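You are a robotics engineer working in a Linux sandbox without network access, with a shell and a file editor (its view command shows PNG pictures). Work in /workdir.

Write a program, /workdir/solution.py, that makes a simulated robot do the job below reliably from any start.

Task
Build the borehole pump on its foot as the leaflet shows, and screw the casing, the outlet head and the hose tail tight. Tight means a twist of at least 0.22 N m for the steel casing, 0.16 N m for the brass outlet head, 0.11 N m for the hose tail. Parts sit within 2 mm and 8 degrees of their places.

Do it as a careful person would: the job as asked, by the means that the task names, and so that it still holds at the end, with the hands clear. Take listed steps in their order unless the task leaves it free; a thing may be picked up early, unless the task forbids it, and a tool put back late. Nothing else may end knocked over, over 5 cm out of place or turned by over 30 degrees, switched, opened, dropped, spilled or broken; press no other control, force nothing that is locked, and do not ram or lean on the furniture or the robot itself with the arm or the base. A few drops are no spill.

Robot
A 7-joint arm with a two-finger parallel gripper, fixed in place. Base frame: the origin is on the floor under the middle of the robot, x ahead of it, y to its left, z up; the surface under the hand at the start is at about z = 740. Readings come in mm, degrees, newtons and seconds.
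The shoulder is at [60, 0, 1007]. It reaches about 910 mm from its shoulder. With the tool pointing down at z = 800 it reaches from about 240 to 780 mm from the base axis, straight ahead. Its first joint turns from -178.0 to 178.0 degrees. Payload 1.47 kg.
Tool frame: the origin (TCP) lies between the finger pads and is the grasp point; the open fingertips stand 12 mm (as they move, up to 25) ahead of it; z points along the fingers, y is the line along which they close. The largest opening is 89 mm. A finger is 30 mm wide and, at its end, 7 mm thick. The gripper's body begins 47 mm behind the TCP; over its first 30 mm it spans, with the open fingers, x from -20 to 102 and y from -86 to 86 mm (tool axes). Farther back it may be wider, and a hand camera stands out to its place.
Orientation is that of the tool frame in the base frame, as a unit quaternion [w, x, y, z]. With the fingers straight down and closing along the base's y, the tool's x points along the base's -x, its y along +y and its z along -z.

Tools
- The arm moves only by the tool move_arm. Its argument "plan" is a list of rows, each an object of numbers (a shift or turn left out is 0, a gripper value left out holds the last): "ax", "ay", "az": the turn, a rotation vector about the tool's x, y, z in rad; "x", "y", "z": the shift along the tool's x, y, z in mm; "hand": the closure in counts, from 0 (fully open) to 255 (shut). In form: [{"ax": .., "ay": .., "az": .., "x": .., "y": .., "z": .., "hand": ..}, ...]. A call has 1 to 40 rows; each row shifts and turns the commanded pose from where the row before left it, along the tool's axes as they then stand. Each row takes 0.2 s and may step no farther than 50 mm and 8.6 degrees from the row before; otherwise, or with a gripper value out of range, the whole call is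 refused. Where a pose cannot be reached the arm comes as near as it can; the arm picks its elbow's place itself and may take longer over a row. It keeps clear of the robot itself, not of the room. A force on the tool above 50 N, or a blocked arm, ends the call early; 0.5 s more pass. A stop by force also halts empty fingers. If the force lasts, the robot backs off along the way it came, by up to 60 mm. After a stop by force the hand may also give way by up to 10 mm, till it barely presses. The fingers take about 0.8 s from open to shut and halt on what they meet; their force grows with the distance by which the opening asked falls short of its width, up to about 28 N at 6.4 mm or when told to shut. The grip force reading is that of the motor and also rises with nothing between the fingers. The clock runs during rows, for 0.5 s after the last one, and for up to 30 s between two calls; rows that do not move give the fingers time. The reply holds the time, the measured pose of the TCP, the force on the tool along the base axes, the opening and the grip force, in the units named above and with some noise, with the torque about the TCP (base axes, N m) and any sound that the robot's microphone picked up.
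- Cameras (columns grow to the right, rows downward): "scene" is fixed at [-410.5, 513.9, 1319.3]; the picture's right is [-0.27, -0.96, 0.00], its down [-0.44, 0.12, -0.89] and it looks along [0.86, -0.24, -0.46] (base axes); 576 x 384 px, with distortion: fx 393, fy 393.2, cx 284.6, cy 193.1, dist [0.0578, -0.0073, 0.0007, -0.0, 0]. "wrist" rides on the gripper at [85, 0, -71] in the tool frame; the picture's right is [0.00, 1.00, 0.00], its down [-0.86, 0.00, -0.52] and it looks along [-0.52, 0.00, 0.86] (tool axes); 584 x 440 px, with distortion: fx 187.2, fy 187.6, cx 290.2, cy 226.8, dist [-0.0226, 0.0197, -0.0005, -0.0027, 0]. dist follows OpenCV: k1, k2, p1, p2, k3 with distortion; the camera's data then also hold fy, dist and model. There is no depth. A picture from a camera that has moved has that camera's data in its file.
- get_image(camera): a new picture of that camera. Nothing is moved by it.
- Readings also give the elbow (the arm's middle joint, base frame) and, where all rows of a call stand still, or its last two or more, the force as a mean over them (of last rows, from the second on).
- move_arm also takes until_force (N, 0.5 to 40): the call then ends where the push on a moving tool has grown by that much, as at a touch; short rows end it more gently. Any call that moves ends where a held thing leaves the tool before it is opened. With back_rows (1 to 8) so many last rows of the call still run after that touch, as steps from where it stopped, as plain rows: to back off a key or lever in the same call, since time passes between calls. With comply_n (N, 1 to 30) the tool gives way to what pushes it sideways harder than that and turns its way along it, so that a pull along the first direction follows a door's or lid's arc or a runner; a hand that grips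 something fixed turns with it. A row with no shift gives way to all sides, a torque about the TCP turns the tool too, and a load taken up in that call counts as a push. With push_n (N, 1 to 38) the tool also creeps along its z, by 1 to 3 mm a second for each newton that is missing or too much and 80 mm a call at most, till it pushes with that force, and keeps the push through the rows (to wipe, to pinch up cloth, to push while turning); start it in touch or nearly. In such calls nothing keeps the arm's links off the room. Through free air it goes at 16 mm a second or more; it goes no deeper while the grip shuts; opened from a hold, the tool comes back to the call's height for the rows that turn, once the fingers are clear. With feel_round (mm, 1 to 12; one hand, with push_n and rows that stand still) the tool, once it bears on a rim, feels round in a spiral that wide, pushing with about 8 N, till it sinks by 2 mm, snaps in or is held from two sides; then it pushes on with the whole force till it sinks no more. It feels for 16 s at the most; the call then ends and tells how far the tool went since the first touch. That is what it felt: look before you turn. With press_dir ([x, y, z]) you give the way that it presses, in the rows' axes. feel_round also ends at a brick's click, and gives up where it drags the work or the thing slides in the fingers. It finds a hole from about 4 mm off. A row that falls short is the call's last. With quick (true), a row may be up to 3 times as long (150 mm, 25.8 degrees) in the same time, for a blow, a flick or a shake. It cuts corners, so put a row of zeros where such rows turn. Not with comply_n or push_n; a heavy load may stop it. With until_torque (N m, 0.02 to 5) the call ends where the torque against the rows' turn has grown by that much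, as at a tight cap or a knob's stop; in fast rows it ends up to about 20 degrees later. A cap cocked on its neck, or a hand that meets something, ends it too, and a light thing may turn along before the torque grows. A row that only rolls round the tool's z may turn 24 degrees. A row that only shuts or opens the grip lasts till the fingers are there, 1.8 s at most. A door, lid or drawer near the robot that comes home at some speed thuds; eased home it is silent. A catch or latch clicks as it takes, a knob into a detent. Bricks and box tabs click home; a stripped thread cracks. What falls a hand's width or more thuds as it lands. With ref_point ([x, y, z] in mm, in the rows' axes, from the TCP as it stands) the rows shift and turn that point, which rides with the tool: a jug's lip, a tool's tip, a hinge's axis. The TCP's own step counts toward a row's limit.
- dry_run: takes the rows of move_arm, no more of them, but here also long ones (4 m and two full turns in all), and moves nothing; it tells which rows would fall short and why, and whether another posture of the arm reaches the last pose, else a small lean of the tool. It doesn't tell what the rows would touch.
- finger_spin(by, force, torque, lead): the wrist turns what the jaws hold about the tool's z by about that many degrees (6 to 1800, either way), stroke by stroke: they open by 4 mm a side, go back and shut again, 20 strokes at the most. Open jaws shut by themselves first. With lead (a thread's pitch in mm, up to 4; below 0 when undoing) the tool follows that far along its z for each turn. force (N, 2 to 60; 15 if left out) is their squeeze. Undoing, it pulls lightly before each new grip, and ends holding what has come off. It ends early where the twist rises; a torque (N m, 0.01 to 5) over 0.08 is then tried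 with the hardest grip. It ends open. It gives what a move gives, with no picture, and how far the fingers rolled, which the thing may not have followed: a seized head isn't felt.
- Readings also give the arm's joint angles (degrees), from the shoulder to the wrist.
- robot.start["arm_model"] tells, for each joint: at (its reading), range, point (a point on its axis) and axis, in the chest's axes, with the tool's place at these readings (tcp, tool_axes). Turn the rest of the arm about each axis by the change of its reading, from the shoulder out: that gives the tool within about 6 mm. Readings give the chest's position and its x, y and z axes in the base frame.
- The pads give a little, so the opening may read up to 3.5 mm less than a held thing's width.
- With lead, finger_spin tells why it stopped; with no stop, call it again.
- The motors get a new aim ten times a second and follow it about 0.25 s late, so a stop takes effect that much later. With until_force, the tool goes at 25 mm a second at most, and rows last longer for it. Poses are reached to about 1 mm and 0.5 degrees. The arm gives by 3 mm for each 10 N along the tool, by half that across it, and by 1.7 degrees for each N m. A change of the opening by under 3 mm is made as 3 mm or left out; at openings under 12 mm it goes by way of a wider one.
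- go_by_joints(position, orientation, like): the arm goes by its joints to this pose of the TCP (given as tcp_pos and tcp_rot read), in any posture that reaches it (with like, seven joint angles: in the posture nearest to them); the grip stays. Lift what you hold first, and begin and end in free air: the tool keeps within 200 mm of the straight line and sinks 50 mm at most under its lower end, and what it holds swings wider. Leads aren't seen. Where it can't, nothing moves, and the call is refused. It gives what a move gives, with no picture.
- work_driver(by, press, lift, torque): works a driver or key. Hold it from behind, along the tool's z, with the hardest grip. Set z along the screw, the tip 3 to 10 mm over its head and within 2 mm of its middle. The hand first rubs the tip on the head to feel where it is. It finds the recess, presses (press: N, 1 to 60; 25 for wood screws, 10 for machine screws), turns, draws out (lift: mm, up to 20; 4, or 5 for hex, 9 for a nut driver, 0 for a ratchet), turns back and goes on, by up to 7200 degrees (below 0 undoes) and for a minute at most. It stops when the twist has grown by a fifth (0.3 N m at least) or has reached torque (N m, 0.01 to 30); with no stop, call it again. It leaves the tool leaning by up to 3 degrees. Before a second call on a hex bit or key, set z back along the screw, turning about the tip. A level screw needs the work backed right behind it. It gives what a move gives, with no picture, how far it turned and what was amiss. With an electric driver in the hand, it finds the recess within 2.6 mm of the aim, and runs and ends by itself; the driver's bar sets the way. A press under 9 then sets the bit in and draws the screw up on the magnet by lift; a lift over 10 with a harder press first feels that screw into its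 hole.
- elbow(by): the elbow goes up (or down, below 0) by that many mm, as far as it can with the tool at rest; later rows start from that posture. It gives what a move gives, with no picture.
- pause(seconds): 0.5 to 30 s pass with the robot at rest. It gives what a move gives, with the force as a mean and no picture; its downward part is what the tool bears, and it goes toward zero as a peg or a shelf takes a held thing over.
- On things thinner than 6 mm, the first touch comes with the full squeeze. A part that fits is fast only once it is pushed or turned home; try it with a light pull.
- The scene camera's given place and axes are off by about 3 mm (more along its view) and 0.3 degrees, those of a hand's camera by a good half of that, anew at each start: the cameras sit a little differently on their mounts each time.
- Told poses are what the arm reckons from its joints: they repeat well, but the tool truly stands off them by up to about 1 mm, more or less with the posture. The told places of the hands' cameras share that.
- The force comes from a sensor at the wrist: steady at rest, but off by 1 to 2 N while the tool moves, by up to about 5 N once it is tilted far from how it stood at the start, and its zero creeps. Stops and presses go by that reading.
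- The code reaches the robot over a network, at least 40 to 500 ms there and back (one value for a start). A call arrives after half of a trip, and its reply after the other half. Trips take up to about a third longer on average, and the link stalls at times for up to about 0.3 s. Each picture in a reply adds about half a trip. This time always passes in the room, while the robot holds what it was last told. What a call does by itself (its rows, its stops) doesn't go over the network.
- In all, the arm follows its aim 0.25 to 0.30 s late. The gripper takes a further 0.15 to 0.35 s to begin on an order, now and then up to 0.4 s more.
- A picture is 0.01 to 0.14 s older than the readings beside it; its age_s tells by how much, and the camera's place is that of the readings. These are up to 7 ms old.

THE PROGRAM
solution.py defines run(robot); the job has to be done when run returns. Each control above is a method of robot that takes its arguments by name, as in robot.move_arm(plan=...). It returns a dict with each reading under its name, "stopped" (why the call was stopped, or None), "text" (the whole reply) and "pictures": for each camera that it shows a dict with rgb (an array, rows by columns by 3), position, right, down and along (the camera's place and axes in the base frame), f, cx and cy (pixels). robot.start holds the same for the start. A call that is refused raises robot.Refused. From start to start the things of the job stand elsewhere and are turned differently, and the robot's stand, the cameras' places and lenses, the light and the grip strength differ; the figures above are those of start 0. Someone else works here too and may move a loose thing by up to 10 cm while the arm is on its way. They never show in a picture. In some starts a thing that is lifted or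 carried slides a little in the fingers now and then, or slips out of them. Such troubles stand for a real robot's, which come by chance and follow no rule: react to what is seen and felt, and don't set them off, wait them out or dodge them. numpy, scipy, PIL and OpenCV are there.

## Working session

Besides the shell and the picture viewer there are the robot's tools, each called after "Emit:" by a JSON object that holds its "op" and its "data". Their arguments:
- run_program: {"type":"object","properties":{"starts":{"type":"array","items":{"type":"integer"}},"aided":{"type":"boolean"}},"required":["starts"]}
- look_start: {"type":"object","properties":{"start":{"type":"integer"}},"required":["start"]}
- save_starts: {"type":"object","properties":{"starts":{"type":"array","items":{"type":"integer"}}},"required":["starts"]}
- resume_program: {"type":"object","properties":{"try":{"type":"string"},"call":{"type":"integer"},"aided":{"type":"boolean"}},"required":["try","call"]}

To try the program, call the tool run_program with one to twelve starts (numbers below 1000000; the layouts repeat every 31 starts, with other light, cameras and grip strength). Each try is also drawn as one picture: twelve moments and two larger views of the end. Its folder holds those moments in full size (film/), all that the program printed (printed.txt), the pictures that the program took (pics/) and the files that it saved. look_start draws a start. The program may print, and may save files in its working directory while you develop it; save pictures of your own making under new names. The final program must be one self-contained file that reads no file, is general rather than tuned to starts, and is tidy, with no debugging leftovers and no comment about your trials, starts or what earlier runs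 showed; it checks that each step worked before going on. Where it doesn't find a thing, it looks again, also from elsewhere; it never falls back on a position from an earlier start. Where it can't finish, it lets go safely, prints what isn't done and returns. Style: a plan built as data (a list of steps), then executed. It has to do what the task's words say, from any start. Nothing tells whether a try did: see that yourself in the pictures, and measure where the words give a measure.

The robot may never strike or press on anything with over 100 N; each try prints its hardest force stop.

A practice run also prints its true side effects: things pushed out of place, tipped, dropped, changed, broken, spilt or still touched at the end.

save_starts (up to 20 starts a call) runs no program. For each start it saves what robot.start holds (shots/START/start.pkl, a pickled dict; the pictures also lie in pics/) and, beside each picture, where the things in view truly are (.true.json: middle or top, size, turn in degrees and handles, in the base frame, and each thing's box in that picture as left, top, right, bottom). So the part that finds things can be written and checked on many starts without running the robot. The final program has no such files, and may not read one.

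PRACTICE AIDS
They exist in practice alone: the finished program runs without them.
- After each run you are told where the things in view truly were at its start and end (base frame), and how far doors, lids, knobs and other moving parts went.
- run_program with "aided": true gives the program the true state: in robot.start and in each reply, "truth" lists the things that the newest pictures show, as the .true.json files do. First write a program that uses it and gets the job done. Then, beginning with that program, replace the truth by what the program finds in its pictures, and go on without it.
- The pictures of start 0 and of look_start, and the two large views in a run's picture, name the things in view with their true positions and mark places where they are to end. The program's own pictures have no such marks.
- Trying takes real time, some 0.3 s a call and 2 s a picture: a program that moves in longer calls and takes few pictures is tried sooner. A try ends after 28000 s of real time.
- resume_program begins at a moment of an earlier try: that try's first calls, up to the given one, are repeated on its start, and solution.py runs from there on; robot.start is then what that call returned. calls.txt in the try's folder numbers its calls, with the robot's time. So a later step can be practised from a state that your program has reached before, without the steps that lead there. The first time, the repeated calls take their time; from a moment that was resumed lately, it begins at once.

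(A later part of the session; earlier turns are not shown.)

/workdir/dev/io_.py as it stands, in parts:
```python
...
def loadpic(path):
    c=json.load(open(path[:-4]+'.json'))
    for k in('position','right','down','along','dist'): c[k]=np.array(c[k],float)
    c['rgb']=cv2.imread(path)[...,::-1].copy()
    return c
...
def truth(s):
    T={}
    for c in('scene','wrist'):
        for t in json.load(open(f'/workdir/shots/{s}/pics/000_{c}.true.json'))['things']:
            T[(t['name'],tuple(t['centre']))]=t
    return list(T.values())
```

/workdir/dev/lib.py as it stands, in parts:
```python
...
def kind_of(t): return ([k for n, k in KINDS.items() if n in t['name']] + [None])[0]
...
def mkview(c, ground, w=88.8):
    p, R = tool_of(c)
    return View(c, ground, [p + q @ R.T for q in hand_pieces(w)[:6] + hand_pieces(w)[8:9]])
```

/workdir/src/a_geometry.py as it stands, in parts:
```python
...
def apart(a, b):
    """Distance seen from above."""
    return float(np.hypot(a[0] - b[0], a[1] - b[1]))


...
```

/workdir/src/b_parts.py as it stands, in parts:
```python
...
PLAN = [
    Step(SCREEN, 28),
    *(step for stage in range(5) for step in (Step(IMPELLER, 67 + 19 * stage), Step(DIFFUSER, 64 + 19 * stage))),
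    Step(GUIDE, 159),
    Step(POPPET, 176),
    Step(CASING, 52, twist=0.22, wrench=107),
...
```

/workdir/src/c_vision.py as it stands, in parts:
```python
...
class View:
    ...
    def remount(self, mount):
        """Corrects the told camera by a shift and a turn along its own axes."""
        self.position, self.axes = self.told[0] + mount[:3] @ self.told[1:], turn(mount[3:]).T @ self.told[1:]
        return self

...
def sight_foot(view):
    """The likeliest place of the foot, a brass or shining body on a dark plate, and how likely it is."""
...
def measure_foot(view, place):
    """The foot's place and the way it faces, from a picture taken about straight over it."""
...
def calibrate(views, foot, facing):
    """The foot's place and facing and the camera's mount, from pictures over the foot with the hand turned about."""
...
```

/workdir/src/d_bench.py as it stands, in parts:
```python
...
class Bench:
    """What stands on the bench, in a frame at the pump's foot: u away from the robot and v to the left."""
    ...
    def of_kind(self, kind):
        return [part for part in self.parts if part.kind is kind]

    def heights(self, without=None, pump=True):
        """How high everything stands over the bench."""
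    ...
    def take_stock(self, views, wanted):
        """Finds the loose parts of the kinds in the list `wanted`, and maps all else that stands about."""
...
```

```bash
cd /workdir && cat src/c_vision.py
```

```text
# ---------------------------------------------------------------- pictures

def ramp(value, low, high):
    return np.clip((value - low) / (high - low), 0, 1).astype(np.float32)


def blur(image, sigma):
    return cv2.GaussianBlur(np.asarray(image, np.float32), (0, 0), sigma)


def sample(image, pixels):
    return ndimage.map_coordinates(image, [pixels[..., 1], pixels[..., 0]], order=1, output=np.float32)


def fill(mask, pixels, value=1.0):
    cv2.fillConvexPoly(mask, cv2.convexHull(np.int32(pixels.reshape(-1, 2) * 16)), value, shift=4)


class View:
    """A picture with its camera. Colours are measured against the bench's own, seen at the points `ground`."""

    def __init__(self, picture, ground=np.zeros((0, 3)), hand=(), mount=np.zeros(6)):
        self.told = np.array([picture[name] for name in ("position", "right", "down", "along")], float)
        self.remount(mount)
        self.focus, self.middle = np.array([picture["f"], picture["fy"]]), np.array([picture["cx"], picture["cy"]])
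        self.lens = picture["dist"]
        rgb = blur(picture["rgb"], 0.6)
        self.clear = np.ones(rgb.shape[:2], np.float32)
        for piece in hand:
            fill(self.clear, self.project(piece), 0.0)
        self.clear = cv2.erode(self.clear, np.ones((3, 3)))
        columns, rows = np.int32(self.project(ground[self.sees(ground)])).T
        colour = rgb / (np.median(rgb[rows, columns], axis=0) if len(rows) > 20 else np.median(rgb, axis=(0, 1)))
        self._sort_colours(colour)

    def remount(self, mount):
        """Corrects the told camera by a shift and a turn along its own axes."""
        self.position, self.axes = self.told[0] + mount[:3] @ self.told[1:], turn(mount[3:]).T @ self.told[1:]
        return self

    def _sort_colours(self, colour):
        red, green, blue = np.moveaxis(colour, 2, 0)
        grey = colour.mean(axis=2)
        warm, tint = (red - blue) / (grey + 0.15), (green - (red + blue) / 2) / (grey + 0.15)
        neutral = ramp(np.abs(warm), 0.2, 0.1) * ramp(np.abs(tint), 0.1, 0.05)
        light = np.ones_like(grey)
        for low in (0.72, 0.8, 0.85):
            plain = (np.abs(warm) < 0.05) & (np.abs(tint) < 0.04) & (grey > low * light) & (grey < 1.25 * light)
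            light = (blur(grey * plain, 14) + 0.003) / (blur(plain, 14) + 0.003)
        shade = grey / light
        slope = np.hypot(*np.gradient(shade))
        steel = np.maximum.reduce([ramp(np.abs(shade - 0.97), 0.12, 0.3), ramp(blur(slope, 1), 0.025, 0.07)])
        # how surely a pixel has each colour, and a measure of that colour that mixes linearly at edges
        self.likeness = {
            "blue": ramp(warm, -0.1, -0.3),
            "cream": ramp(shade, 1.05, 1.3) * ramp(warm, 0.03, 0.08) * ramp(warm, 0.35, 0.25),
            "black": ramp(shade, 0.85, 0.68) * neutral,
            "green": ramp(tint, 0.08, 0.22),
            "red": ramp(tint, -0.1, -0.3),
            "brass": ramp(warm, 0.15, 0.45) * ramp(tint, 0.025, 0.06) * ramp(tint, 0.3, 0.2),
            "steel": steel * neutral,
            "bench": ramp(np.abs(blur(warm, 1)), 0.09, 0.05) * ramp(np.abs(tint), 0.08, 0.04) * ramp(shade, 0.55, 0.7),
        }
        self.contrast = {"blue": blue - red, "cream": grey, "black": -grey, "green": green - (red + blue) / 2,
                         "red": red - green, "brass": (red + green) / 2 - blue, "steel": -grey, "bright": grey}

    def project(self, points):
        local = (points - self.position) @ self.axes.T
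        flat = np.clip(local[..., :2] / np.maximum(local[..., 2:], 1), -2.5, 2.5)
        x, y = flat[..., 0], flat[..., 1]
        k1, k2, p1, p2, _ = self.lens
        square = np.minimum(x * x + y * y, 4.5)
        bulge = 1 + square * (k1 + square * k2) + 2 * (p1 * y + p2 * x)
        return np.stack([x * bulge + p2 * square, y * bulge + p1 * square], -1) * self.focus + self.middle

    def warp(self, image, points):
        """The image at a grid of points in the room."""
        return cv2.remap(image, self.project(points).astype(np.float32), None, cv2.INTER_LINEAR)

    def sees(self, points):
        return sample(self.clear, self.project(points)) > 0.99

    def scale(self, point):
        """Pixels for each mm at that point."""
        return self.focus[0] / max((point - self.position) @ self.axes[2], 1)

    def silhouette(self, part, margin=0):
        """The part's mask within a window of the picture, and that window."""
        kind = part.kind
        pixels = self.project(part.rings([*kind.outline, (kind.bore, 0), (kind.bore, kind.height)]))
        size = self.clear.shape[::-1]
        low = np.clip(np.int32(pixels.min(axis=(0, 1))) - margin - 1, 0, np.subtract(size, 1))
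        high = np.clip(np.int32(pixels.max(axis=(0, 1))) + margin + 3, low + 1, size)
        fine = (pixels - low) * 3 + 1
        mask, near, far = np.zeros((3, 3 * (high[1] - low[1]), 3 * (high[0] - low[0])), np.float32)
        for section in range(len(kind.outline) - 1):
            fill(mask, fine[section:section + 2])
        if kind.bore:
            fill(near, fine[-1])
            fill(far, fine[-2])
        mask = cv2.resize(mask * (1 - near * far), tuple(high - low), interpolation=cv2.INTER_AREA)
        return mask, np.s_[low[1]:high[1], low[0]:high[0]]

    def blank(self, part):
        """Takes what the part covers out of all further matching."""
        mask, window = self.silhouette(part, margin=3)
        self.clear[window] *= cv2.dilate(mask, np.ones((3, 3))) < 0.3


def evidence(views, part):
    """The area in mm² that the part covers in its own colour, less what it covers in others."""
    total, doubt = 0.0, 0.35 if part.kind.colour == "steel" else 0.5
    for view in views:
        mask, window = view.silhouette(part)
        gain = (view.likeness[part.kind.colour][window] - doubt) * view.clear[window]
        total += (mask * gain).sum() / view.scale(part.centre) ** 2
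    return total


def agreement(views, part):
    """From 0 to 1: the part's colour fills its outline and ends there."""
    inside, outside = np.full(2, 1e-3), np.full(2, 1e-3)
    for view in views:
        mask, window = view.silhouette(part, margin=5)
        band = (cv2.dilate(mask, np.ones((9, 9))) > 0.5) & (cv2.dilate(mask, np.ones((3, 3))) < 0.5)
        clear, likeness = view.clear[window], view.likeness[part.kind.colour][window]
        inside += (mask * clear * likeness).sum(), (mask * clear).sum()
        outside += (band * clear * likeness).sum(), (band * clear).sum()
    return inside[0] / (inside[1] + 10) - outside[0] / (outside[1] + 10)


def climb(score, start, steps, rounds=4):
    """A pattern search for the top of score; returns the best numbers and their score."""
    numbers, top = np.array(start, float), score(*start)
    for size in 0.5 ** np.arange(rounds):
        for _ in range(6):
            before = top
            for step in size * np.vstack([np.diag(steps), -np.diag(steps)]):
                value = score(*(numbers + step))
                if value > top:
                    numbers, top = numbers + step, value
            if top == before:
                break
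    return numbers, top


def tipped(part, shift, swing):
    """The part moved by shift and swung about its middle by a rotation vector."""
    return replace(part, centre=part.centre + shift, axis=turn(swing) @ part.axis)


def match_pose(views, kind, place):
    """The pose near place that explains the views best. Standing upright wins unless another is clearly better."""
    def lying(tilt, towards, rounds):
        steps = (5, 5, 15) if tilt % 180 else (5, 5)
        found, top = climb(lambda x, y, towards=0: evidence(views, Part.resting(kind, (x, y), tilt, towards)),
                          (*place[:2], towards)[:len(steps)], steps, rounds)
        return top, Part.resting(kind, found, tilt, found[-1])

    top, part = lying(0, 0, 4)
    place = part.centre
    trials = [(tilt, towards) for tilt in kind.rests[1:] for towards in (range(0, 360, 30) if tilt < 180 else [0])]
    trials.sort(key=lambda trial: -evidence(views, Part.resting(kind, place, *trial)))
    margin = 0.07 * abs(top) + 20
    rival_top, rival = max((lying(*trial, 3) for trial in trials[:3]), key=lambda result: result[0])
    if rival_top > top + margin:
        top, part = rival_top, rival

    pivots = part.rings([(1, 0)], CIRCLE[[0, 6]])[0] - part.at(0)

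    def free(*change):
        moved = tipped(part, change[:3], change[3:] @ pivots)
        return evidence(views, moved) - 30 * max(0, TABLE - moved.lowest)

    change, free_top = climb(free, np.zeros(5), (4, 4, 6, 12, 12), 3)
    return tipped(part, change[:3], change[3:] @ pivots) if free_top > top + margin else part


def fit_rims(view, part, reach, rise=0.3, swing=np.zeros(3)):
    """Fits the part's rims to the edges in one picture.

    The part may be off by reach across, by about rise in height and by about the rotation vector swing.
    Returns the part and the share of the visible rims that lies on an edge.
    """
    corners, sides = [rim[:2] for rim in part.kind.rims], np.repeat([rim[2] for rim in part.kind.rims], 72)
    image, slack = view.contrast[part.kind.colour], np.array([reach, reach, rise, 1.0])

    def pixels(change):
        return view.project(tipped(part, change[:3], change[3] * swing).rings(corners, FINE_CIRCLE)).reshape(-1, 2)

    def edges(points):
        """How clearly the colour falls off across the rim at these pixels, and whether they are in sight."""
        visible = np.minimum(sample(view.clear, points + outward), sample(view.clear, points - outward)) > 0.99
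        return visible * (sample(image, points - outward) - sample(image, points + outward)), visible

    rim = pixels(np.zeros(4)).reshape(-1, 72, 2)
    outward = (rim - rim.mean(axis=1, keepdims=True)).reshape(-1, 2)
    outward *= (sides / np.linalg.norm(outward, axis=1))[:, None]
    steps = np.linspace(-reach, reach, 2 * int(reach * view.scale(part.centre)) + 3)
    shifts = grid(steps, steps, [0]).reshape(-1, 1, 3)
    drops, _ = edges(view.project(part.rings(corners, FINE_CIRCLE).reshape(-1, 3) + shifts))
    change = np.r_[shifts[np.tanh(drops / 0.3).sum(axis=1).argmax(), 0], 0]
    for span in (3.5, 2.5, 1.5, 1.5):
        rim, steps = pixels(change), np.arange(-span, span + 0.01, 0.25)[:, None]
        drops, visible = edges(rim + steps[..., None] * outward)
        weight = np.maximum(drops, 0).astype(float) ** 8 * np.exp(-(steps / span) ** 2) + 1e-30
        found = (weight * steps).sum(axis=0) / weight.sum(axis=0)
        visible = visible[np.abs(steps - found).argmin(axis=0), np.arange(len(found))]
        trust = visible * ramp(drops.max(axis=0), 0.02, 0.08)
        slopes = np.stack([100 * ((pixels(change + step / 100) - rim) * outward).sum(axis=1)
                           for step in np.diag(slack)], axis=1)
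        share = change / slack
        for tolerance in np.array([2, 1, 0.6, 0.5, 0.5]) * span:
            misses = found - slopes @ (share - change / slack)
            weighted = slopes.T * trust / (1 + (misses / tolerance) ** 2) ** 2
            share = share + np.linalg.solve(weighted @ slopes + np.eye(4), weighted @ misses - share)
        change = share * slack
    on_edge = (np.abs(misses) < 0.7) & (trust > 0.5)
    return tipped(part, change[:3], change[3] * swing), on_edge.sum() / (visible.sum() + 10)


def ring_values(view, image, part, radius, height):
    """The image all round the upright part."""
    return sample(image, view.project(part.at(height) + radius * FINE_CIRCLE))


def hex_corner(view, impeller):
    """The bearing of a corner of the impeller's hexagonal bore."""
    dark = sum(ring_values(view, view.contrast["black"], impeller, radius, IMPELLER.height) for radius in (5.3, 5.8))
    return float(-np.degrees(np.angle(np.fft.rfft(dark)[6])) / 6)



def sight_foot(view):
    """The likeliest place of the foot, a brass or shining body on a dark plate, and how likely it is."""
    points = grid(np.arange(100, 950, 3), np.arange(-750, 750, 3), [TABLE + 5])[:, :, 0]
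    grey = 100 * view.warp(view.contrast["bright"], points)
    shade = grey / (cv2.medianBlur(np.uint8(np.minimum(grey, 255)), 61) + 1.0)
    dark = ramp(shade, 0.92, 0.8) * ramp(shade, 0.4, 0.5) * view.warp(view.clear, points)
    body = np.maximum(view.likeness["brass"], ramp(view.contrast["bright"], 1.3, 1.5)) * view.clear
    body = view.warp(body, points + 45 * UP)
    spots = ramp(cv2.blur(body, (13, 13)) - cv2.blur(body, (35, 35)), 0.1, 0.5)
    patch, plates = grid(np.arange(-90, 91, 3), np.arange(-90, 91, 3), [0])[:, :, 0], []
    for facing in range(0, 180, 10):
        beyond = np.maximum(np.abs(patch @ heading(facing)) - 38, np.abs(patch @ heading(facing + 90)) - 60)
        inside, outside = (beyond < 0) & (np.linalg.norm(patch, axis=2) > 35), (beyond > 3) & (beyond < 16)
        plates.append(cv2.filter2D(dark, -1, inside / inside.sum() - outside / outside.sum()))
    score = spots * np.max(plates, axis=0)
    return float(score.max()), points[np.unravel_index(score.argmax(), score.shape)]


def bright_disc(view, point, radius, reach):
    """The middle of a bright level disc within reach of point."""
    disc = Part(Kind("disc", "bright", ((radius, 0),), ((radius, 0, 1),)), point, UP)
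    disc, share = fit_rims(view, disc, reach, rise=20)
    if share < 0.4:
        raise Trouble("the foot's bolts and shaft do not show where they should")
    return disc.centre + (disc.centre - view.position) * (point[2] - disc.centre[2]) / (disc.centre - view.position)[2]


def foot_marks(foot, facing):
    """The heads of the two bolts and the tip of the shaft."""
    across = 50 * heading(facing + 90)
    return at_height(foot, TABLE) + np.array([7.5 * UP + across, 7.5 * UP - across, SHAFT_TIP * UP])


def measure_foot(view, place):
    """The foot's place and the way it faces, from a picture taken about straight over it."""
    place = bright_disc(view, at_height(place, TABLE + 50), 27.3, 10)
    ring = sample(view.contrast["bright"], view.project(at_height(place, TABLE + 10) + 50 * FINE_CIRCLE))
    facing = 5 * ndimage.gaussian_filter1d(np.minimum(ring[:36], ring[36:]), 1, mode="wrap").argmax() + 90
    left, right = (bright_disc(view, mark, 8.5, 5) for mark in foot_marks(place, facing)[:2])
    if abs(apart(left, right) - 100) > 6:
        raise Trouble("what looked like the foot has no bolts")
    place = (left + right) / 2
    outward = bearing(place - SHOULDER)
    return place, outward + wrap(bearing(left - right) - 90 - outward, 180)


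def calibrate(views, foot, facing):
    """The foot's place and facing and the camera's mount, from pictures over the foot with the hand turned about."""
    pixels = [view.project(np.array([bright_disc(view, mark, radius, 6) for mark, radius in
                                     zip(foot_marks(foot, facing), (8.5, 8.5, 2.7))])) for view in views]

    def misses(numbers):
        marks, mount = foot_marks(numbers[:2], numbers[2]), numbers[3:]
        return np.r_[np.ravel([view.remount(mount).project(marks) for view in views]) - np.ravel(pixels),
                     0.2 * mount / (1.5, 1.5, 4, 0.2, 0.2, 0.2)]

    fit = least_squares(misses, np.r_[foot[:2], facing, np.zeros(6)])
    if np.abs(fit.fun).max() > 0.8:
        raise Trouble("the pictures of the foot do not agree")
    return at_height(fit.x, TABLE), fit.x[2], fit.x[3:]
```

```bash
cd /workdir && cat src/d_bench.py src/e_plan.py
```

```text
# ---------------------------------------------------------------- the bench

CELL = 2.0
GRID = grid(np.arange(-520, 480, CELL), np.arange(-700, 700, CELL))
U, V = GRID[..., 0], GRID[..., 1]


def disc(radius):
    return cv2.getStructuringElement(cv2.MORPH_ELLIPSE, (2 * round(radius / CELL) + 1,) * 2)


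def from_above(views, points, colour):
    """For each view: how much a grid of points shows a colour, and where it is seen."""
    both = np.array([view.warp(np.dstack([view.likeness[colour], view.clear]), points) for view in views])
    return both[..., 0], np.float32(both[..., 1] > 0.99)


def largest_patch(mask):
    labels, _ = ndimage.label(mask)
    return labels == np.bincount(labels.ravel(), weights=mask.ravel()).argmax()


class Bench:
    """What stands on the bench, in a frame at the pump's foot: u away from the robot and v to the left."""

    def __init__(self, foot, facing):
        self.foot, self.facing = at_height(foot, TABLE), facing
        self.ahead = np.array([heading(facing), heading(facing + 90)])
        self.ground = self.point(grid(np.arange(-200, 150, 12), np.arange(-420, 380, 12))).reshape(-1, 3)
        self.built = 65.0    # the height of the pump's body so far
        self.parts = []
        self.top = np.zeros(U.shape, bool)           # where the bench top is
        self.fixed = np.zeros(U.shape, np.float32)   # the heights of all that is neither part nor pump
        self.leaflet = None

    def point(self, uv, height=0.0):
        return self.foot + np.asarray(uv) @ self.ahead + height * UP

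    def cells(self, points):
        index = np.rint(((points - self.foot) @ self.ahead.T - GRID[0, 0]) / CELL).astype(int)
        return np.clip(index[..., 0], 0, U.shape[0] - 1), np.clip(index[..., 1], 0, U.shape[1] - 1)

    def of_kind(self, kind):
        return [part for part in self.parts if part.kind is kind]

    def heights(self, without=None, pump=True):
        """How high everything stands over the bench."""
        heights, radii = self.fixed.copy(), np.hypot(U, V)
        if pump:
            for within, height in (((np.abs(U) < 39) & (np.abs(V) < 61), 14), (radii < 36, 28),
                                   (radii < 29, self.built), (radii < 7, SHAFT_TIP)):
                heights[within] = np.maximum(heights[within], height)
        for part in self.parts:
            if part is not without:
                points = part.surface()
                np.maximum.at(heights, self.cells(points), points[:, 2] - TABLE)
        return heights

    def blank_fixtures(self, view):
        """Takes the pump and the leaflet out of a view."""
        fill(view.clear, view.project(self.point(grid((-41, 41), (-63, 63)), 6)), 0.0)
        for radius, height in ((33, self.built + 3), (9, SHAFT_TIP + 3)):
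            fill(view.clear, view.project(self.foot + np.array([radius * CIRCLE, radius * CIRCLE + height * UP])), 0.0)
        if self.leaflet is not None:
            fill(view.clear, view.project(np.linspace(self.leaflet[:, None], self.leaflet[None], 8)), 0.0)

    def take_stock(self, views, wanted):
        """Finds the loose parts of the kinds in the list `wanted`, and maps all else that stands about."""
        if self.leaflet is None:
            self._find_leaflet(views)
        for view in views:
            self.blank_fixtures(view)
        plain = self._plain(views)[0]
        front = U[plain.sum(axis=1) > 150].min()
        self.top = (U > front) & (cv2.morphologyEx(np.uint8(plain), cv2.MORPH_CLOSE, np.ones((45, 45))) > 0)
        self.parts = self._find_standing_casing(views, U > front) if CASING in wanted else []
        for kind in (POPPET, GUIDE, SCREEN, HEAD, IMPELLER, DIFFUSER, CASING, TAIL):
            self.parts += self._find(views, kind, wanted.count(kind) - len(self.of_kind(kind)), self.top)
        plain, seen = self._plain(views)
        clutter = cv2.morphologyEx(np.uint8(seen & ~plain & (U > front + 8)), cv2.MORPH_OPEN, disc(6))
        (near, right), (_, left) = (self.leaflet[[0, -1]] - self.foot) @ self.ahead.T
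        sheet = (U >= near) & (V > right) & (V < left)
        tallest = CASING.height if CASING in wanted and not self.of_kind(CASING) else 50
        self.fixed = np.float32(np.maximum.reduce([tallest * clutter, sheet * np.minimum(8 + 1.5 * (U - near), 265),
                                                   (U > near + 235) * 600]))

    def find_again(self, views, part):
        """Replaces a part by what close views show near its place; returns that, or None."""
        self.parts.remove(part)
        for view in views:
            self.blank_fixtures(view)
            for other in self.parts:
                if other.kind is part.kind or part.kind.colour == "steel":
                    view.blank(other)
        near = np.linalg.norm(self.point(GRID) - at_height(part.centre, TABLE), axis=2) < 130
        found = self._find_standing_casing(views, near) if part.kind is CASING else []
        found = found or self._find(views, part.kind, 1, near & self.top)
        self.parts += found
        return found[0] if found else None

    def free_places(self):
        """The most open places within easy reach."""
        points = self.point(GRID)
        space = CELL * cv2.distanceTransform(np.uint8(self.top & (self.heights() == 0)), cv2.DIST_L2, 5)
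        reach = np.linalg.norm((points - SHOULDER)[..., :2], axis=2)
        score = np.minimum(space, 90) - 0.3 * np.maximum(np.abs(reach - 540) - 70, 0) - np.hypot(U, V) / 50
        for _ in range(5):
            peak = np.unravel_index(score.argmax(), score.shape)
            yield points[peak], space[peak]
            score[np.linalg.norm(points - points[peak], axis=2) < 50] = -np.inf

    def _plain(self, views):
        """Where the bare bench shows, and where anything does."""
        bench, seen = from_above(views, self.point(GRID), "bench")
        plain = cv2.morphologyEx(np.uint8((bench * seen).max(axis=0) > 0.5), cv2.MORPH_OPEN, disc(4))
        return largest_patch(plain), seen.max(axis=0) > 0

    def _find_leaflet(self, views):
        """The leaflet leans back from its lower edge, which lies along the bench behind the foot."""
        paper, seen = from_above(views, self.point(GRID), "cream")
        paper = np.uint8(((paper * seen).sum(axis=0) > 0.5 * seen.sum(axis=0)) & (U > 60) & (U < 300))
        paper = cv2.morphologyEx(cv2.morphologyEx(paper, cv2.MORPH_CLOSE, disc(4)), cv2.MORPH_OPEN, np.ones((3, 40)))
        sheet = largest_patch(cv2.morphologyEx(paper, cv2.MORPH_CLOSE, disc(8)))
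        wide = sheet.sum(axis=1) > 130
        if not paper.any() or not wide.any():
            raise Trouble("the leaflet is not in sight")
        near = U[wide].min() - 4
        edge = V[sheet & (U < near + 18)]
        self.leaflet = np.array([self.point((near + back, v), z) for v in (edge.min() - 5, edge.max() + 5)
                                 for back, z in ((0, 0), (175, 265), (235, 0))])

    def _find_standing_casing(self, views, within):
        """The casing's side has the bench's colour, but its dark mouth shows from everywhere."""
        dark, seen = from_above(views, self.point(GRID, CASING.height), "black")
        mouth, around = disc(20) / disc(20).sum(), disc(40) - np.pad(disc(30), 5)
        scores = [np.where(cv2.erode(visible, disc(8)), cv2.filter2D(image, -1, mouth)
                           - cv2.filter2D(image, -1, around / around.sum()), 9) for image, visible in zip(dark, seen)]
        score = np.min(scores, axis=0) * (np.sum(np.less(scores, 9), axis=0) > 1) * within
        peak = np.unravel_index(blur(score, 1).argmax(), score.shape)
        if score[peak] < 0.25:
            return []
        part = Part.resting(CASING, self.point(GRID[peak]))
        for view in views:
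            view.blank(part)
        return [part]

    def _find(self, views, kind, count, within):
        """Tries the places where a patch of the kind's colour and size has bench round it."""
        if count <= 0:
            return []
        points = self.point(GRID[::2, ::2], min(kind.height / 2, kind.radius))
        (colour, seen), (bench, _) = from_above(views, points, kind.colour), from_above(views, points, "bench")

        def mean(images, size):
            box = (round(kind.radius * size / (4 * CELL)) * 2 + 1,) * 2
            return cv2.blur((images * seen).sum(axis=0), box) / (cv2.blur(seen.sum(axis=0), box) + 0.3)

        spots = (mean(colour, 1.8) - mean(colour, 4.5)) * ramp(mean(bench, 4.5), 0.1, 0.4) * within[::2, ::2]
        found = []
        for _ in range(count + 3):
            peak = np.unravel_index(spots.argmax(), spots.shape)
            if len(found) == count or spots[peak] < 0.05:
                break
            nearest = sorted(views, key=lambda view: (not view.sees(points[peak][None])[0],
                                                      apart(view.position, points[peak])))[:4]
            part = match_pose(nearest, kind, points[peak])
            for centre in (points[peak], part.centre):
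                spots[np.linalg.norm((points - centre)[..., :2], axis=2) < kind.radius + 8] = 0
            if agreement(nearest, part) > (0.25 if kind.colour == "steel" else 0.45):
                found.append(part)
                for view in views:
                    view.blank(part)
        return found


# ---------------------------------------------------------------- grips and ways

GAP = 6.0                       # the pads stand this far off a part before they close on it
MARGINS = (2, 4, 8, 14, 22)
LEANS = (-33, -15, 0, 15, 33, 45, 57)


def fitting_point(width):
    """The point of the pads where a part's axis crosses their tips."""
    return np.array([-11.0, 0.0, fingertip(width)])


@dataclass(frozen=True, eq=False)
class Grip:
    """A part between the pads: its middle and its axis in the tool frame, and its width there."""
    kind: Kind
    centre: np.ndarray
    axis: np.ndarray
    width: float

    @staticmethod
    def of(part, pose, width):
        return Grip(part.kind, (part.centre - pose.at) @ pose.axes, part.axis @ pose.axes, width)

    @property
    def lean(self):
        """The lean at which the part stands upright."""
        return float(np.degrees(np.arctan2(self.axis[0], -self.axis[2])))

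    def held(self, pose):
        return Part(self.kind, pose.to_room(self.centre), pose.axes @ self.axis)

    def upright(self, point, yaw):
        """The pose that holds the part upright with its lower end at point."""
        return Pose.placing(self.centre - self.kind.height / 2 * self.axis, point, yaw, self.lean)

    def set_down(self, place, yaw, lean):
        pose = Pose.placing(self.centre, place, yaw, lean)
        return pose.raised(TABLE - self.held(pose).lowest)


@dataclass(frozen=True, eq=False)
class Pick:
    """A way to take a part. With lean_after it is only taken to be set down at that lean in the open."""
    part: Part
    pose: Pose
    width: float
    lean_after: float = None


def approaches(part):
    """The yaws at which the pads close across the part, each with its tilt towards the camera's side."""
    flat = min(part.tilt, 180 - part.tilt) < 8
    yaws = bearing(part.centre - SHOULDER) + np.arange(-140, 141, 10) if flat \
        else bearing(part.axis) + np.array([0, 180, -8, 8, 172, 188])
    return [(yaw, np.degrees(np.arctan2(part.axis @ heading(yaw), part.axis[2]))) for yaw in yaws]


def fitting_picks(part):
    """Grips in which the part can go straight onto the pump."""
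    kind, width = part.kind, part.kind.width_at(part.kind.hold)
    return [Pick(part, Pose.placing(fitting_point(width), part.at(kind.hold), yaw, kind.lean - tilt), width)
            for yaw, tilt in approaches(part) if LEANS[0] <= kind.lean - tilt <= LEANS[-1]]


def moving_picks(part):
    """Grips for moving the part into the open and turning it as far towards upright as the bench allows."""
    kind, picks = part.kind, []
    height = max(kind.waist, kind.height - 30) if part.tilt < 45 else kind.waist
    width = kind.width_at(height)
    for yaw, tilt in approaches(part):
        for lean in LEANS:
            swings = [(rest, wrap(tilt - side * rest)) for rest in kind.rests for side in (1, -1)] + [(part.tilt, 0)]
            rest, swing = next(pair for pair in swings if LEANS[0] - 6 <= lean + pair[1] <= LEANS[-1] + 6)
            after = float(np.clip(lean + swing, LEANS[0], LEANS[-1]))
            lying = Part.resting(kind, part.centre, rest)
            point = pad_point(width, (lean, after), [it.at(height)[2] - it.lowest for it in (part, lying)])
            if point is not None:
                picks.append(Pick(part, Pose.placing(point, part.at(height), yaw, lean), width, after))
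    return picks


def pad_point(width, leans, heights):
    """The innermost point of the pads that keeps them off the bench when held at these leans and heights."""
    x, depth = grid(np.arange(-12, 13), np.arange(9)).reshape(-1, 2).T
    clear = np.all([depth * np.cos(lean) + 15 * abs(np.sin(lean)) + x * np.sin(lean) < height - 2
                    for lean, height in zip(np.radians(leans), heights)], axis=0)
    pick = (clear * (np.minimum(depth + 3, 15 - np.abs(x)) + (depth + 15 - np.abs(x)) / 100)).argmax()
    return np.array([x[pick], 0.0, fingertip(width) - depth[pick]]) if clear.any() else None


class Relief:
    """The heights on the bench, grown by several margins, to keep the arm clear of them."""

    def __init__(self, bench, kinematics, without=None, pump=True):
        self.cells, self.kinematics = bench.cells, kinematics
        heights = bench.heights(without, pump)
        grown = {margin: cv2.dilate(heights, disc(margin)) for margin in MARGINS}
        self.levels = {margin: TABLE + level + margin * (level > 0) for margin, level in grown.items()}

    def _points(self, pose, opening, grip):
        links = self.kinematics.link_points(pose)
        if links is None:
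            return None
        pads, hand = hand_points(round(opening))
        load = [grip.held(pose).surface(8, CIRCLE) + UP] if grip else []
        return np.vstack([pose.to_room(pads), pose.to_room(hand) - 3 * UP, links - 8 * UP, *load])

    def room(self, pose, opening, grip=None):
        """The margin by which the arm clears everything at pose and straight above it; 0 if it does not."""
        points = self._points(pose, opening, grip)
        if points is None or self.kinematics.link_points(pose.raised(60)) is None:
            return 0
        cells = self.cells(points)
        return max((margin for margin, level in self.levels.items() if (points[:, 2] > level[cells]).all()), default=0)

    def merit(self, pose, opening, grip=None):
        """How good a pose is to work at: mostly its room, then a well bent wrist. None if it is no use."""
        room = self.room(pose, opening, grip)
        return min(room, 14) - abs(abs(pose.roll) - 70) / 20 if room else None

    def lifted(self, pose, opening, grip=None):
        """The pose raised till all is well clear, or None if the arm cannot be there."""
        for _ in range(5):
            points = self._points(pose, opening, grip)
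            if points is None:
                return None
            lack = (np.maximum(self.levels[MARGINS[-1]][self.cells(points)], TABLE + 15) - points[:, 2]).max()
            if lack < 1:
                return pose
            pose = pose.raised(lack)
        return None

    def route(self, start, goal, grip):
        """A low way for a held part from over start to over goal, or None if the arm cannot follow it."""
        low = min(start.at[2], goal.at[2])
        way = [start, *start.at_height(low).way_to(goal.at_height(low), 25)[:-1], goal.at_height(low)]
        way = [self.lifted(pose.at_height(max(pose.at[2], low + 20)), grip.width, grip) for pose in way]
        if None in way:
            return None
        heights = ndimage.maximum_filter1d([pose.at[2] for pose in way], 3)
        heights = np.minimum(np.maximum.accumulate(heights), np.maximum.accumulate(heights[::-1])[::-1])
        way = [pose.at_height(z) for pose, z in zip(way, heights)]
        return way if all(self.kinematics.link_points(pose) is not None for pose in way) else None


def best(options, merit):
    """The option with the highest merit, or None if none has any."""
    rated = [(rating, option) for option in options if (rating := merit(option)) is not None]
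    return max(rated, key=lambda pair: pair[0])[1] if rated else None
```

```bash
cd /workdir && cat src/f_arm.py src/g_job.py dev/y1.py dev/lib.py dev/io_.py; ls dev tmp runs
```

```text
# ---------------------------------------------------------------- the arm

CRUISE = TABLE + 355   # the empty hand travels at this height, over everything on the bench


class Arm:
    """The robot's controls in terms of poses. Rows count from the commanded pose, which is kept in `pose`."""

    def __init__(self, robot):
        self.robot, self.reading = robot, robot.start
        self.kinematics = Kinematics(robot.start)
        self.pose = self.measured
        self.mount = np.zeros(6)

    @property
    def opening(self):
        return self.reading["opening"]

    @property
    def axes(self):
        return Rotation.from_quat(np.roll(self.reading["tcp_rot"], -1)).as_matrix()

    @property
    def measured(self):
        axes = self.axes
        yaw = bearing(axes[:, 1]) + 90
        lean = np.degrees(np.arctan2(axes[:, 2] @ heading(yaw), -axes[2, 2]))
        return Pose(np.array(self.reading["tcp_pos"]), yaw, float(lean))

    def reaches(self, pose):
        return all(self.kinematics.link_points(at) is not None for at in (pose, pose.at_height(CRUISE)))

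    def _rows(self, poses, **options):
        rows = []
        for before, after in zip([self.pose, *poses], poses):
            change = np.r_[before.axes.T @ (after.at - before.at), cv2.Rodrigues(before.axes.T @ after.axes)[0].ravel()]
            rows.append(dict(zip(("x", "y", "z", "ax", "ay", "az"), change.tolist())))
        for first in range(0, len(rows), 40):
            self.reading = self.robot.move_arm(plan=rows[first:first + 40], **options)
            self.pose = poses[:first + 40][-1]
            if self.reading["stopped"]:
                break
        return self.reading["stopped"]

    def move(self, *goals, step=40.0):
        """Moves through the goals in free air."""
        poses = []
        for goal in goals:
            poses += (poses[-1] if poses else self.pose).way_to(goal, step)
        stopped = self._rows(poses)
        if stopped or np.linalg.norm(self.measured.at - self.pose.at) > 7:
            self.pose = self.measured
            raise Trouble(stopped or "the arm fell short")

    def lower(self, goal, force):
        """Sinks straight down to goal or to a touch. Returns how far over goal the tool stays."""
        stopped = self._rows(self.pose.way_to(goal, 10), until_force=force)
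        short = self.measured.at[2] - goal.at[2]
        if stopped:
            self.pose = goal.raised(short)
            if "as much as was asked" not in stopped:
                self.pose = self.measured
                raise Trouble(stopped)
        return short

    def feel_down(self, force, radius):
        """Presses down and feels round for the hole."""
        self.reading = self.robot.move_arm(plan=[{}] * 3, push_n=force, feel_round=radius,
                                           press_dir=(self.pose.axes.T @ -UP).tolist())
        self.pose = self.measured

    def jump(self, goal):
        """Goes by the joints, which also brings the elbow back up."""
        joints = self.kinematics.solve(goal)
        if joints is None:
            raise Trouble("a pose is out of reach")
        try:
            self.reading = self.robot.go_by_joints(
                position=goal.at.tolist(), like=joints.tolist(),
                orientation=np.roll(Rotation.from_matrix(goal.axes).as_quat(), 1).tolist())
        except self.robot.Refused:
            return self.move(goal)
        self.pose = goal
        if self.reading["stopped"]:
            self.pose = self.measured
            raise Trouble(self.reading["stopped"])

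    def cruise(self, goal):
        """Takes the empty hand up, across and down to goal."""
        if self.pose.at[2] < CRUISE - 1:
            self.move(self.pose.at_height(CRUISE))
        self.jump(goal.at_height(max(CRUISE, goal.at[2])))
        if goal.at[2] < CRUISE:
            self.move(goal)

    def set_opening(self, width):
        self.reading = self.robot.move_arm(plan=[{"hand": float(np.clip((89.2 - width) / 0.351, 0, 255))}])

    def look(self, ground=np.zeros((0, 3))):
        picture = self.robot.get_image(camera="wrist")["pictures"]["wrist"]
        return self.view(picture, ground)

    def view(self, picture, ground=np.zeros((0, 3))):
        pieces = hand_pieces(min(self.opening, 89))
        hand = [self.reading["tcp_pos"] + piece @ self.axes.T for piece in pieces[:6] + pieces[8:9]]
        return View(picture, ground, hand, self.mount)


# ---------------------------------------------------------------- the job

# where the camera goes to survey the bench, as (u, v, which way its side of the hand points)
SURVEY = ((-60, 200, 1), (30, 0, 1), (-60, -200, 1), (-60, 110, -1), (40, -100, -1), (-80, -260, -1), (60, -380, -1))
ROLL = 50.0   # the hand works this far to either side of the arm's plane, where the wrist is well bent


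class Job:
    def __init__(self, robot):
        self.arm = Arm(robot)
        self.bench = None

    def look_down(self, place, height, yaw):
        """A picture from that height over place, or from as near there as the arm reaches."""
        pose = Pose.placing(CAMERA, at_height(place, TABLE + height), yaw, LEAN)
        inward = -heading(bearing(place - SHOULDER))
        poses = (pose.shifted(by * inward) for by in sorted(range(-150, 300, 15), key=abs))
        self.arm.cruise(next((pose for pose in poses if self.arm.reaches(pose)), pose))
        return self.arm.look(self.bench.ground) if self.bench else self.arm.look()

    def sightings(self):
        """Likely places of the foot: from the first pictures, then from views across the whole reach."""
        pictures = self.arm.robot.start["pictures"]
        first = [sight_foot(self.arm.view(pictures["wrist"])), sight_foot(View(pictures["scene"]))]
        yield from sorted(first, key=lambda sighting: -sighting[0])
        for direction in (10, 45, -25, 80, -60):
            yield sight_foot(self.look_down(SHOULDER + 520 * heading(direction), 500, direction))

    def find_foot(self):
        self.arm.set_opening(89)
        for likelihood, place in self.sightings():
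            if likelihood < 0.3:
                continue
            try:
                outward = bearing(place - SHOULDER)
                view = self.look_down(place, 400, outward + ROLL)
                foot, facing = measure_foot(view, sight_foot(view)[1])
                views = [self.look_down(foot, 300, outward + roll) for roll in (ROLL, -ROLL)]
                foot, facing, self.arm.mount = calibrate(views, foot, facing)
                self.bench = Bench(foot, facing)
                return
            except Trouble as trouble:
                print(f"Looking on for the foot: {trouble}")
        raise Trouble("the pump's foot was not found")

    def survey(self, wanted):
        self.arm.set_opening(89)
        views = [self.look_down(self.bench.point((u, v)), 460, self.bench.facing + 80 * side) for u, v, side in SURVEY]
        self.bench.take_stock(views, wanted)

def run(robot):
    np.set_printoptions(precision=2, suppress=True)
    job = Job(robot); job.find_foot(); b = job.bench
    print('foot', b.foot, '%.2f' % b.facing, job.arm.mount, job.arm.reading['joint angles'], job.arm.reading['t'])
    job.survey([s.kind for s in PLAN]); print(len(b.parts), job.arm.reading['t'])
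import glob, json, pickle, time, sys
for _f in sorted(glob.glob('/workdir/src/*.py')): exec(compile(open(_f).read(), _f, 'exec'))
exec(open('/workdir/dev/io_.py').read())
np.set_printoptions(precision=1, suppress=True, linewidth=200)
KINDS = {'screen': SCREEN, 'impeller': IMPELLER, 'diffuser': DIFFUSER, 'guide': GUIDE, 'poppet': POPPET, 'casing': CASING, 'head': HEAD, 'tail': TAIL}
def kind_of(t): return ([k for n, k in KINDS.items() if n in t['name']] + [None])[0]
def tool_of(c):
    "tool origin and axes from a wrist picture"
    y = c['right']; z = .857 * c['along'] - .515 * c['down']; z /= np.linalg.norm(z); x = np.cross(y, z); R = np.stack([x, y, z], 1)
    return c['position'] - R @ CAMERA, R
def mkview(c, ground, w=88.8):
    p, R = tool_of(c)
    return View(c, ground, [p + q @ R.T for q in hand_pieces(w)[:6] + hand_pieces(w)[8:9]])
import json,pickle,numpy as np,cv2
def loadpic(path):
    c=json.load(open(path[:-4]+'.json'))
    for k in('position','right','down','along','dist'): c[k]=np.array(c[k],float)
    c['rgb']=cv2.imread(path)[...,::-1].copy()
    return c
def start(s): return pickle.load(open(f'/workdir/shots/{s}/start.pkl','rb'))
def truth(s):
    T={}
    for c in('scene','wrist'):
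        for t in json.load(open(f'/workdir/shots/{s}/pics/000_{c}.true.json'))['things']:
            T[(t['name'],tuple(t['centre']))]=t
    return list(T.values())
dev:
arm0.py
armx.py
base.py
bench.json
build.sh
ex1.py
ex2.py
ex3.py
ex4.py
io_.py
kin.py
lib.py
model1.py
mont.py
survey_data.py
vis0.py
x1.py
x10.py
x11.py
x2.py
x3.py
x4.py
x5.py
x6.py
x7.py
x8.py
x9.py
y1.py

runs:
002_start1
004_start1
005_start1
006_start1
007_start1
008_start0
008_start10
008_start11
008_start13
008_start15
008_start17
008_start18
008_start2
008_start20
008_start28
008_start3
008_start4
009_start1
010_start1
011_start1
012_start1
013_start1
014_start1
015_start1
016_start1
017_start1
018_start1
019_start1
020_start1
021_start1
022_start33
022_start46
022_start48
022_start49
022_start51
022_start59

tmp:
a.png
all_scene0.png
all_scene1.png
all_scene2.png
all_wrist0.png
all_wrist1.png
all_wrist2.png
b.png
c1.py
f1.py
f2.py
f3.py
f4.py
f5.py
g1.py
k1.py
k2.py
leaf.png
m1.py
m2.py
odd.png
parts.png
q.py
s0_scene.png
s0_wrist.png
s1_scene.png
s1_wrist.png
stats.py
stats2.py
t1.py
t2.py
v1.py
```

```bash
cd /workdir && cat tmp/v1.py; cat tmp/f4.py; ls runs/022_start46 runs/022_start46/pics; cat runs/022_start46/printed.txt; cat runs/022_start46/calls.txt | cut -c1-200 | head -50; cat dev/x6.py | head -80
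```

```text
exec(open('dev/lib.py').read())
B=json.load(open('dev/bench.json')); out=[]
for s in (map(int,sys.argv[1:]) if sys.argv[1:] else (0,2,4,11,15,17,18,20,28,13,3,10)):
    b=Bench(B[str(s)][0],B[str(s)][1]); fs=sorted(glob.glob(f'runs/008_start{s}/pics/*wrist.png'))[1:]
    t0=time.time(); V=[mkview(loadpic(f),b.ground) for f in fs[7:11]]; t1=time.time()
    b.take_stock(V,[st.kind for st in PLAN]); t2=time.time(); msg=[]
    for t in truth(s):
        k=kind_of(t); P=b.of_kind(k)
        if not P: msg.append('MISS '+k.name); continue
        p=min(P,key=lambda p:apart(p.centre,t['centre'])); e=p.centre-t['centre']
        if np.linalg.norm(e)>3 or abs(p.tilt-t['tilt'])>5: msg.append('%s e%s tilt %.0f/%d'%(k.name,e,p.tilt,t['tilt']))
    print(s,'%.1f %.1f'%(t1-t0,t2-t1),len(b.parts),(b.leaflet_corners[0]-b.foot)@b.ahead.T,(b.leaflet_corners[3]-b.foot)@b.ahead.T,'; '.join(msg))
    im=np.dstack([b.bare*120,b.leaflet*.9,b.clutter*200]).astype(np.uint8)
    for p in b.parts: i,j=b.cells(p.surface()); im[i,j]=255
    out.append(cv2.resize(im[::-1,::-1],None,fx=.6,fy=.6,interpolation=cv2.INTER_AREA))
out+=[out[0]*0]*(-len(out)%3)
cv2.imwrite('tmp/a.png',np.vstack([np.hstack(out[i:i+3]) for i in range(0,len(out),3)]))
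exec(open('dev/lib.py').read())
np.set_printoptions(precision=2)
for s in (33,46,48,49,51,59):
    fs=sorted(glob.glob(f'runs/022_start{s}/pics/*wrist.png'))[1:]; Z=np.zeros((0,3))
    v=mkview(loadpic(fs[0]),Z); t=time.time(); f,fa=measure_foot(v,sight_foot(v)[1]); V=[mkview(loadpic(x),Z) for x in fs[1:3]]
    F,FA,m=calibrate(V,f,fa); mk=foot_marks(F,FA)
    res=[v.project(np.array([bright_disc(v,k,r,2) for k,r in zip(mk,(8.3,8.3,2.9))]))-v.project(mk) for v in V+[v.remount(m)]]
    print(s,f[:2],F[:2],'%.2f'%FA,m,'%.1f'%(time.time()-t),np.abs(res).max(axis=(1,2)))
runs/022_start46:
calls.txt
film
film.png
pics
printed.txt
solution.py

runs/022_start46/pics:
000_scene.json
000_scene.png
000_wrist.json
000_wrist.png
004_wrist.json
004_wrist.png
009_wrist.json
009_wrist.png
014_wrist.json
014_wrist.png
021_wrist.json
021_wrist.png
024_wrist.json
024_wrist.png
028_wrist.json
028_wrist.png
032_wrist.json
032_wrist.png
035_wrist.json
035_wrist.png
039_wrist.json
039_wrist.png
042_wrist.json
042_wrist.png
foot [409.78 396.89 740.  ] 44.95 [ 0.04  1.17  1.92 -0.09  0.08 -0.  ] [57.1, 1.1, 3.2, 127.9, -44.4, 42.8, 92.3] 16.7
16 52.1
1 0.9 s move_arm
2 3.4 s go_by_joints
3 4.5 s move_arm
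4 4.8 s get_image
5 6.2 s move_arm
6 7.2 s go_by_joints
7 8.9 s move_arm
8 9.1 s get_image
9 11.0 s move_arm
10 14.9 s go_by_joints
11 16.7 s move_arm
12 16.9 s get_image
13 18.0 s move_arm
14 20.6 s move_arm
15 25.4 s go_by_joints
16 26.3 s move_arm
17 26.5 s get_image
18 28.9 s go_by_joints
19 30.6 s move_arm
20 30.8 s get_image
21 33.1 s go_by_joints
22 34.9 s move_arm
23 35.1 s get_image
24 40.7 s go_by_joints
25 41.6 s move_arm
26 41.8 s get_image
27 43.5 s go_by_joints
28 44.4 s move_arm
29 44.7 s get_image
30 47.1 s go_by_joints
31 48.9 s move_arm
32 49.1 s get_image
33 51.2 s go_by_joints
34 52.1 s move_arm
35 52.3 s get_image
AX = np.array([519.6, 40.3, 0])
def run(robot):
    a = Arm(robot)
    def st():
        a.look(); return [(u['foot_top_z'], u['yaw']) for u in a.truth if apart(u['centre'], AX) < 15][-1:]
    a.reading = robot.finger_spin(by=260, force=20, torque=0.3, lead=1.5); a.sync(); print(a.pose.yaw, st())
    a.opening(0); a.rep('grip')
    for i in range(26):
        robot.move_arm(plan=[dict(az=np.radians(8 if i < 3 else 3), z=1.5 * 3 / 360)]); r = robot.pause(seconds=0.5); a.reading = r; a.sync()
        print('%.1f' % a.pose.yaw, r['wrist_torque'][2], r['force'][2], st() if i % 2 == 0 else '', [k for k in r if 'sound' in k or 'hear' in k])
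```

View /workdir/start0/pics/000_scene.png

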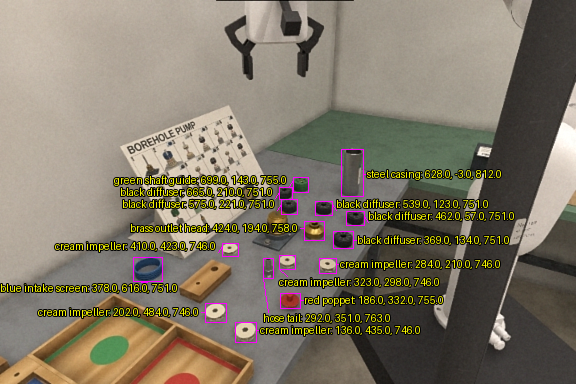

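```bash
cd /workdir && cat > tmp/v1.py <<'EOF'
exec(open('dev/lib.py').read())
out=[]
for s in (46,49):
    fs=sorted(glob.glob(f'runs/022_start{s}/pics/*wrist.png'))[1:]; Z=np.zeros((0,3))
    v=mkview(loadpic(fs[0]),Z); f,fa=measure_foot(v,sight_foot(v)[1]); F,FA,m=calibrate([mkview(loadpic(x),Z) for x in fs[1:3]],f,fa)
    b=Bench(F,FA)
    t0=time.time(); VV=[mkview(loadpic(f),b.ground).remount(m) for f in fs[3:]]; t1=time.time()
    b.take_stock(VV,[st.kind for st in PLAN]); t2=time.time(); msg=[]
    for t in truth(s%31):
        k=kind_of(t)
        if k is None: continue
        P=b.of_kind(k)
        if not P: msg.append('MISS '+k.name); continue
        p=min(P,key=lambda p:apart(p.centre,t['centre'])); e=p.centre-t['centre']
        msg.append('%s e%s tilt %.0f/%d'%(k.name,e,p.tilt,t['tilt']))
    print(s,'%.1f %.1f'%(t1-t0,t2-t1),len(b.parts),'\n'.join(msg))
    im=np.dstack([b.top*120,np.minimum(b.fixed,255),b.heights()*3]).clip(0,255).astype(np.uint8)
    out.append(im[::-1,::-1])
cv2.imwrite('tmp/a.png',np.hstack(out))
EOF
python tmp/v1.py; python tmp/f4.py
```

```text
46 0.6 3.9 16 intake screen e[-0.3  0.6  0. ] tilt 0/0
impeller e[-2.   1.6 -0.5] tilt 0/0
diffuser e[-0.5  0.3  0. ] tilt 0/0
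impeller e[-1.   2.  -0.5] tilt 0/0
diffuser e[-0.2 -0.5  0. ] tilt 0/0
impeller e[-0.4  1.1 -0.5] tilt 0/0
diffuser e[-0.5  1.   0. ] tilt 0/0
impeller e[-1.   0.8 -0.5] tilt 0/0
diffuser e[0.5 0.6 0. ] tilt 0/0
impeller e[-0.7  1.5 -0.5] tilt 0/0
diffuser e[ 0.2 -0.2  0. ] tilt 0/0
shaft guide e[-0.5  0.7  0. ] tilt 0/0
poppet e[-0.   0.9  0. ] tilt 0/180
casing e[ 2.1 -0.5  0. ] tilt 0/0
outlet head e[-2.   0.2 -0.2] tilt 0/0
hose tail e[-1.   1.9  0. ] tilt 0/0
49 1.3 5.4 16 intake screen e[ 1.3 -0.   0. ] tilt 0/0
impeller e[-0.2  0.9 -0.5] tilt 0/0
diffuser e[ 0.7 -0.8  0. ] tilt 0/0
impeller e[-0.8  0.6  0.5] tilt 0/0
diffuser e[2.4 0.5 0. ] tilt 0/0
impeller e[ 1.7 -0.2 -0.5] tilt 0/0
diffuser e[ 1.5 -1.4  0. ] tilt 0/0
impeller e[ 2.5  2.1 -0.5] tilt 0/0
diffuser e[-0.6 -1.2  0. ] tilt 0/0
impeller e[-1.1 -0.5 -0.5] tilt 0/0
diffuser e[0.6 1.2 0. ] tilt 0/0
shaft guide e[ 0.  -0.7  0. ] tilt 0/0
poppet e[1.4 1.5 0. ] tilt 0/0
casing e[-0.1 -0.7  0. ] tilt 0/0
outlet head e[ 1.3  0.2 -0.2] tilt 0/0
hose tail e[1.5 1.6 1. ] tilt 90/90
33 [550.82 397.4 ] [551.44 396.35] 44.88 [-0.09 -0.51  0.49 -0.19  0.09 -0.  ] 0.4 [0.26 0.16 0.22]
46 [409.3  398.51] [409.78 396.89] 44.95 [ 0.04  1.17  1.89 -0.09  0.08 -0.  ] 0.4 [0.2  0.16 0.3 ]
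48 [516.34 362.87] [516.22 361.21] 44.97 [ 0.1   1.13  0.2  -0.13 -0.05  0.  ] 0.4 [0.1  0.09 0.34]
49 [445.06 292.95] [446.43 288.9 ] 44.54 [ 0.69  1.58  3.09 -0.2   0.11 -0.01] 0.4 [0.23 0.3  0.54]
51 [ 520.85 -156.93] [ 520.45 -159.28] -0.15 [-0.66  1.1   1.34 -0.1   0.33 -0.01] 0.4 [0.1  0.09 0.31]
59 [ 620.89 -108.91] [ 620.1  -110.31] -0.16 [ 0.28  1.19  3.85 -0.07  0.04  0.  ] 0.4 [0.12 0.12 0.29]
```

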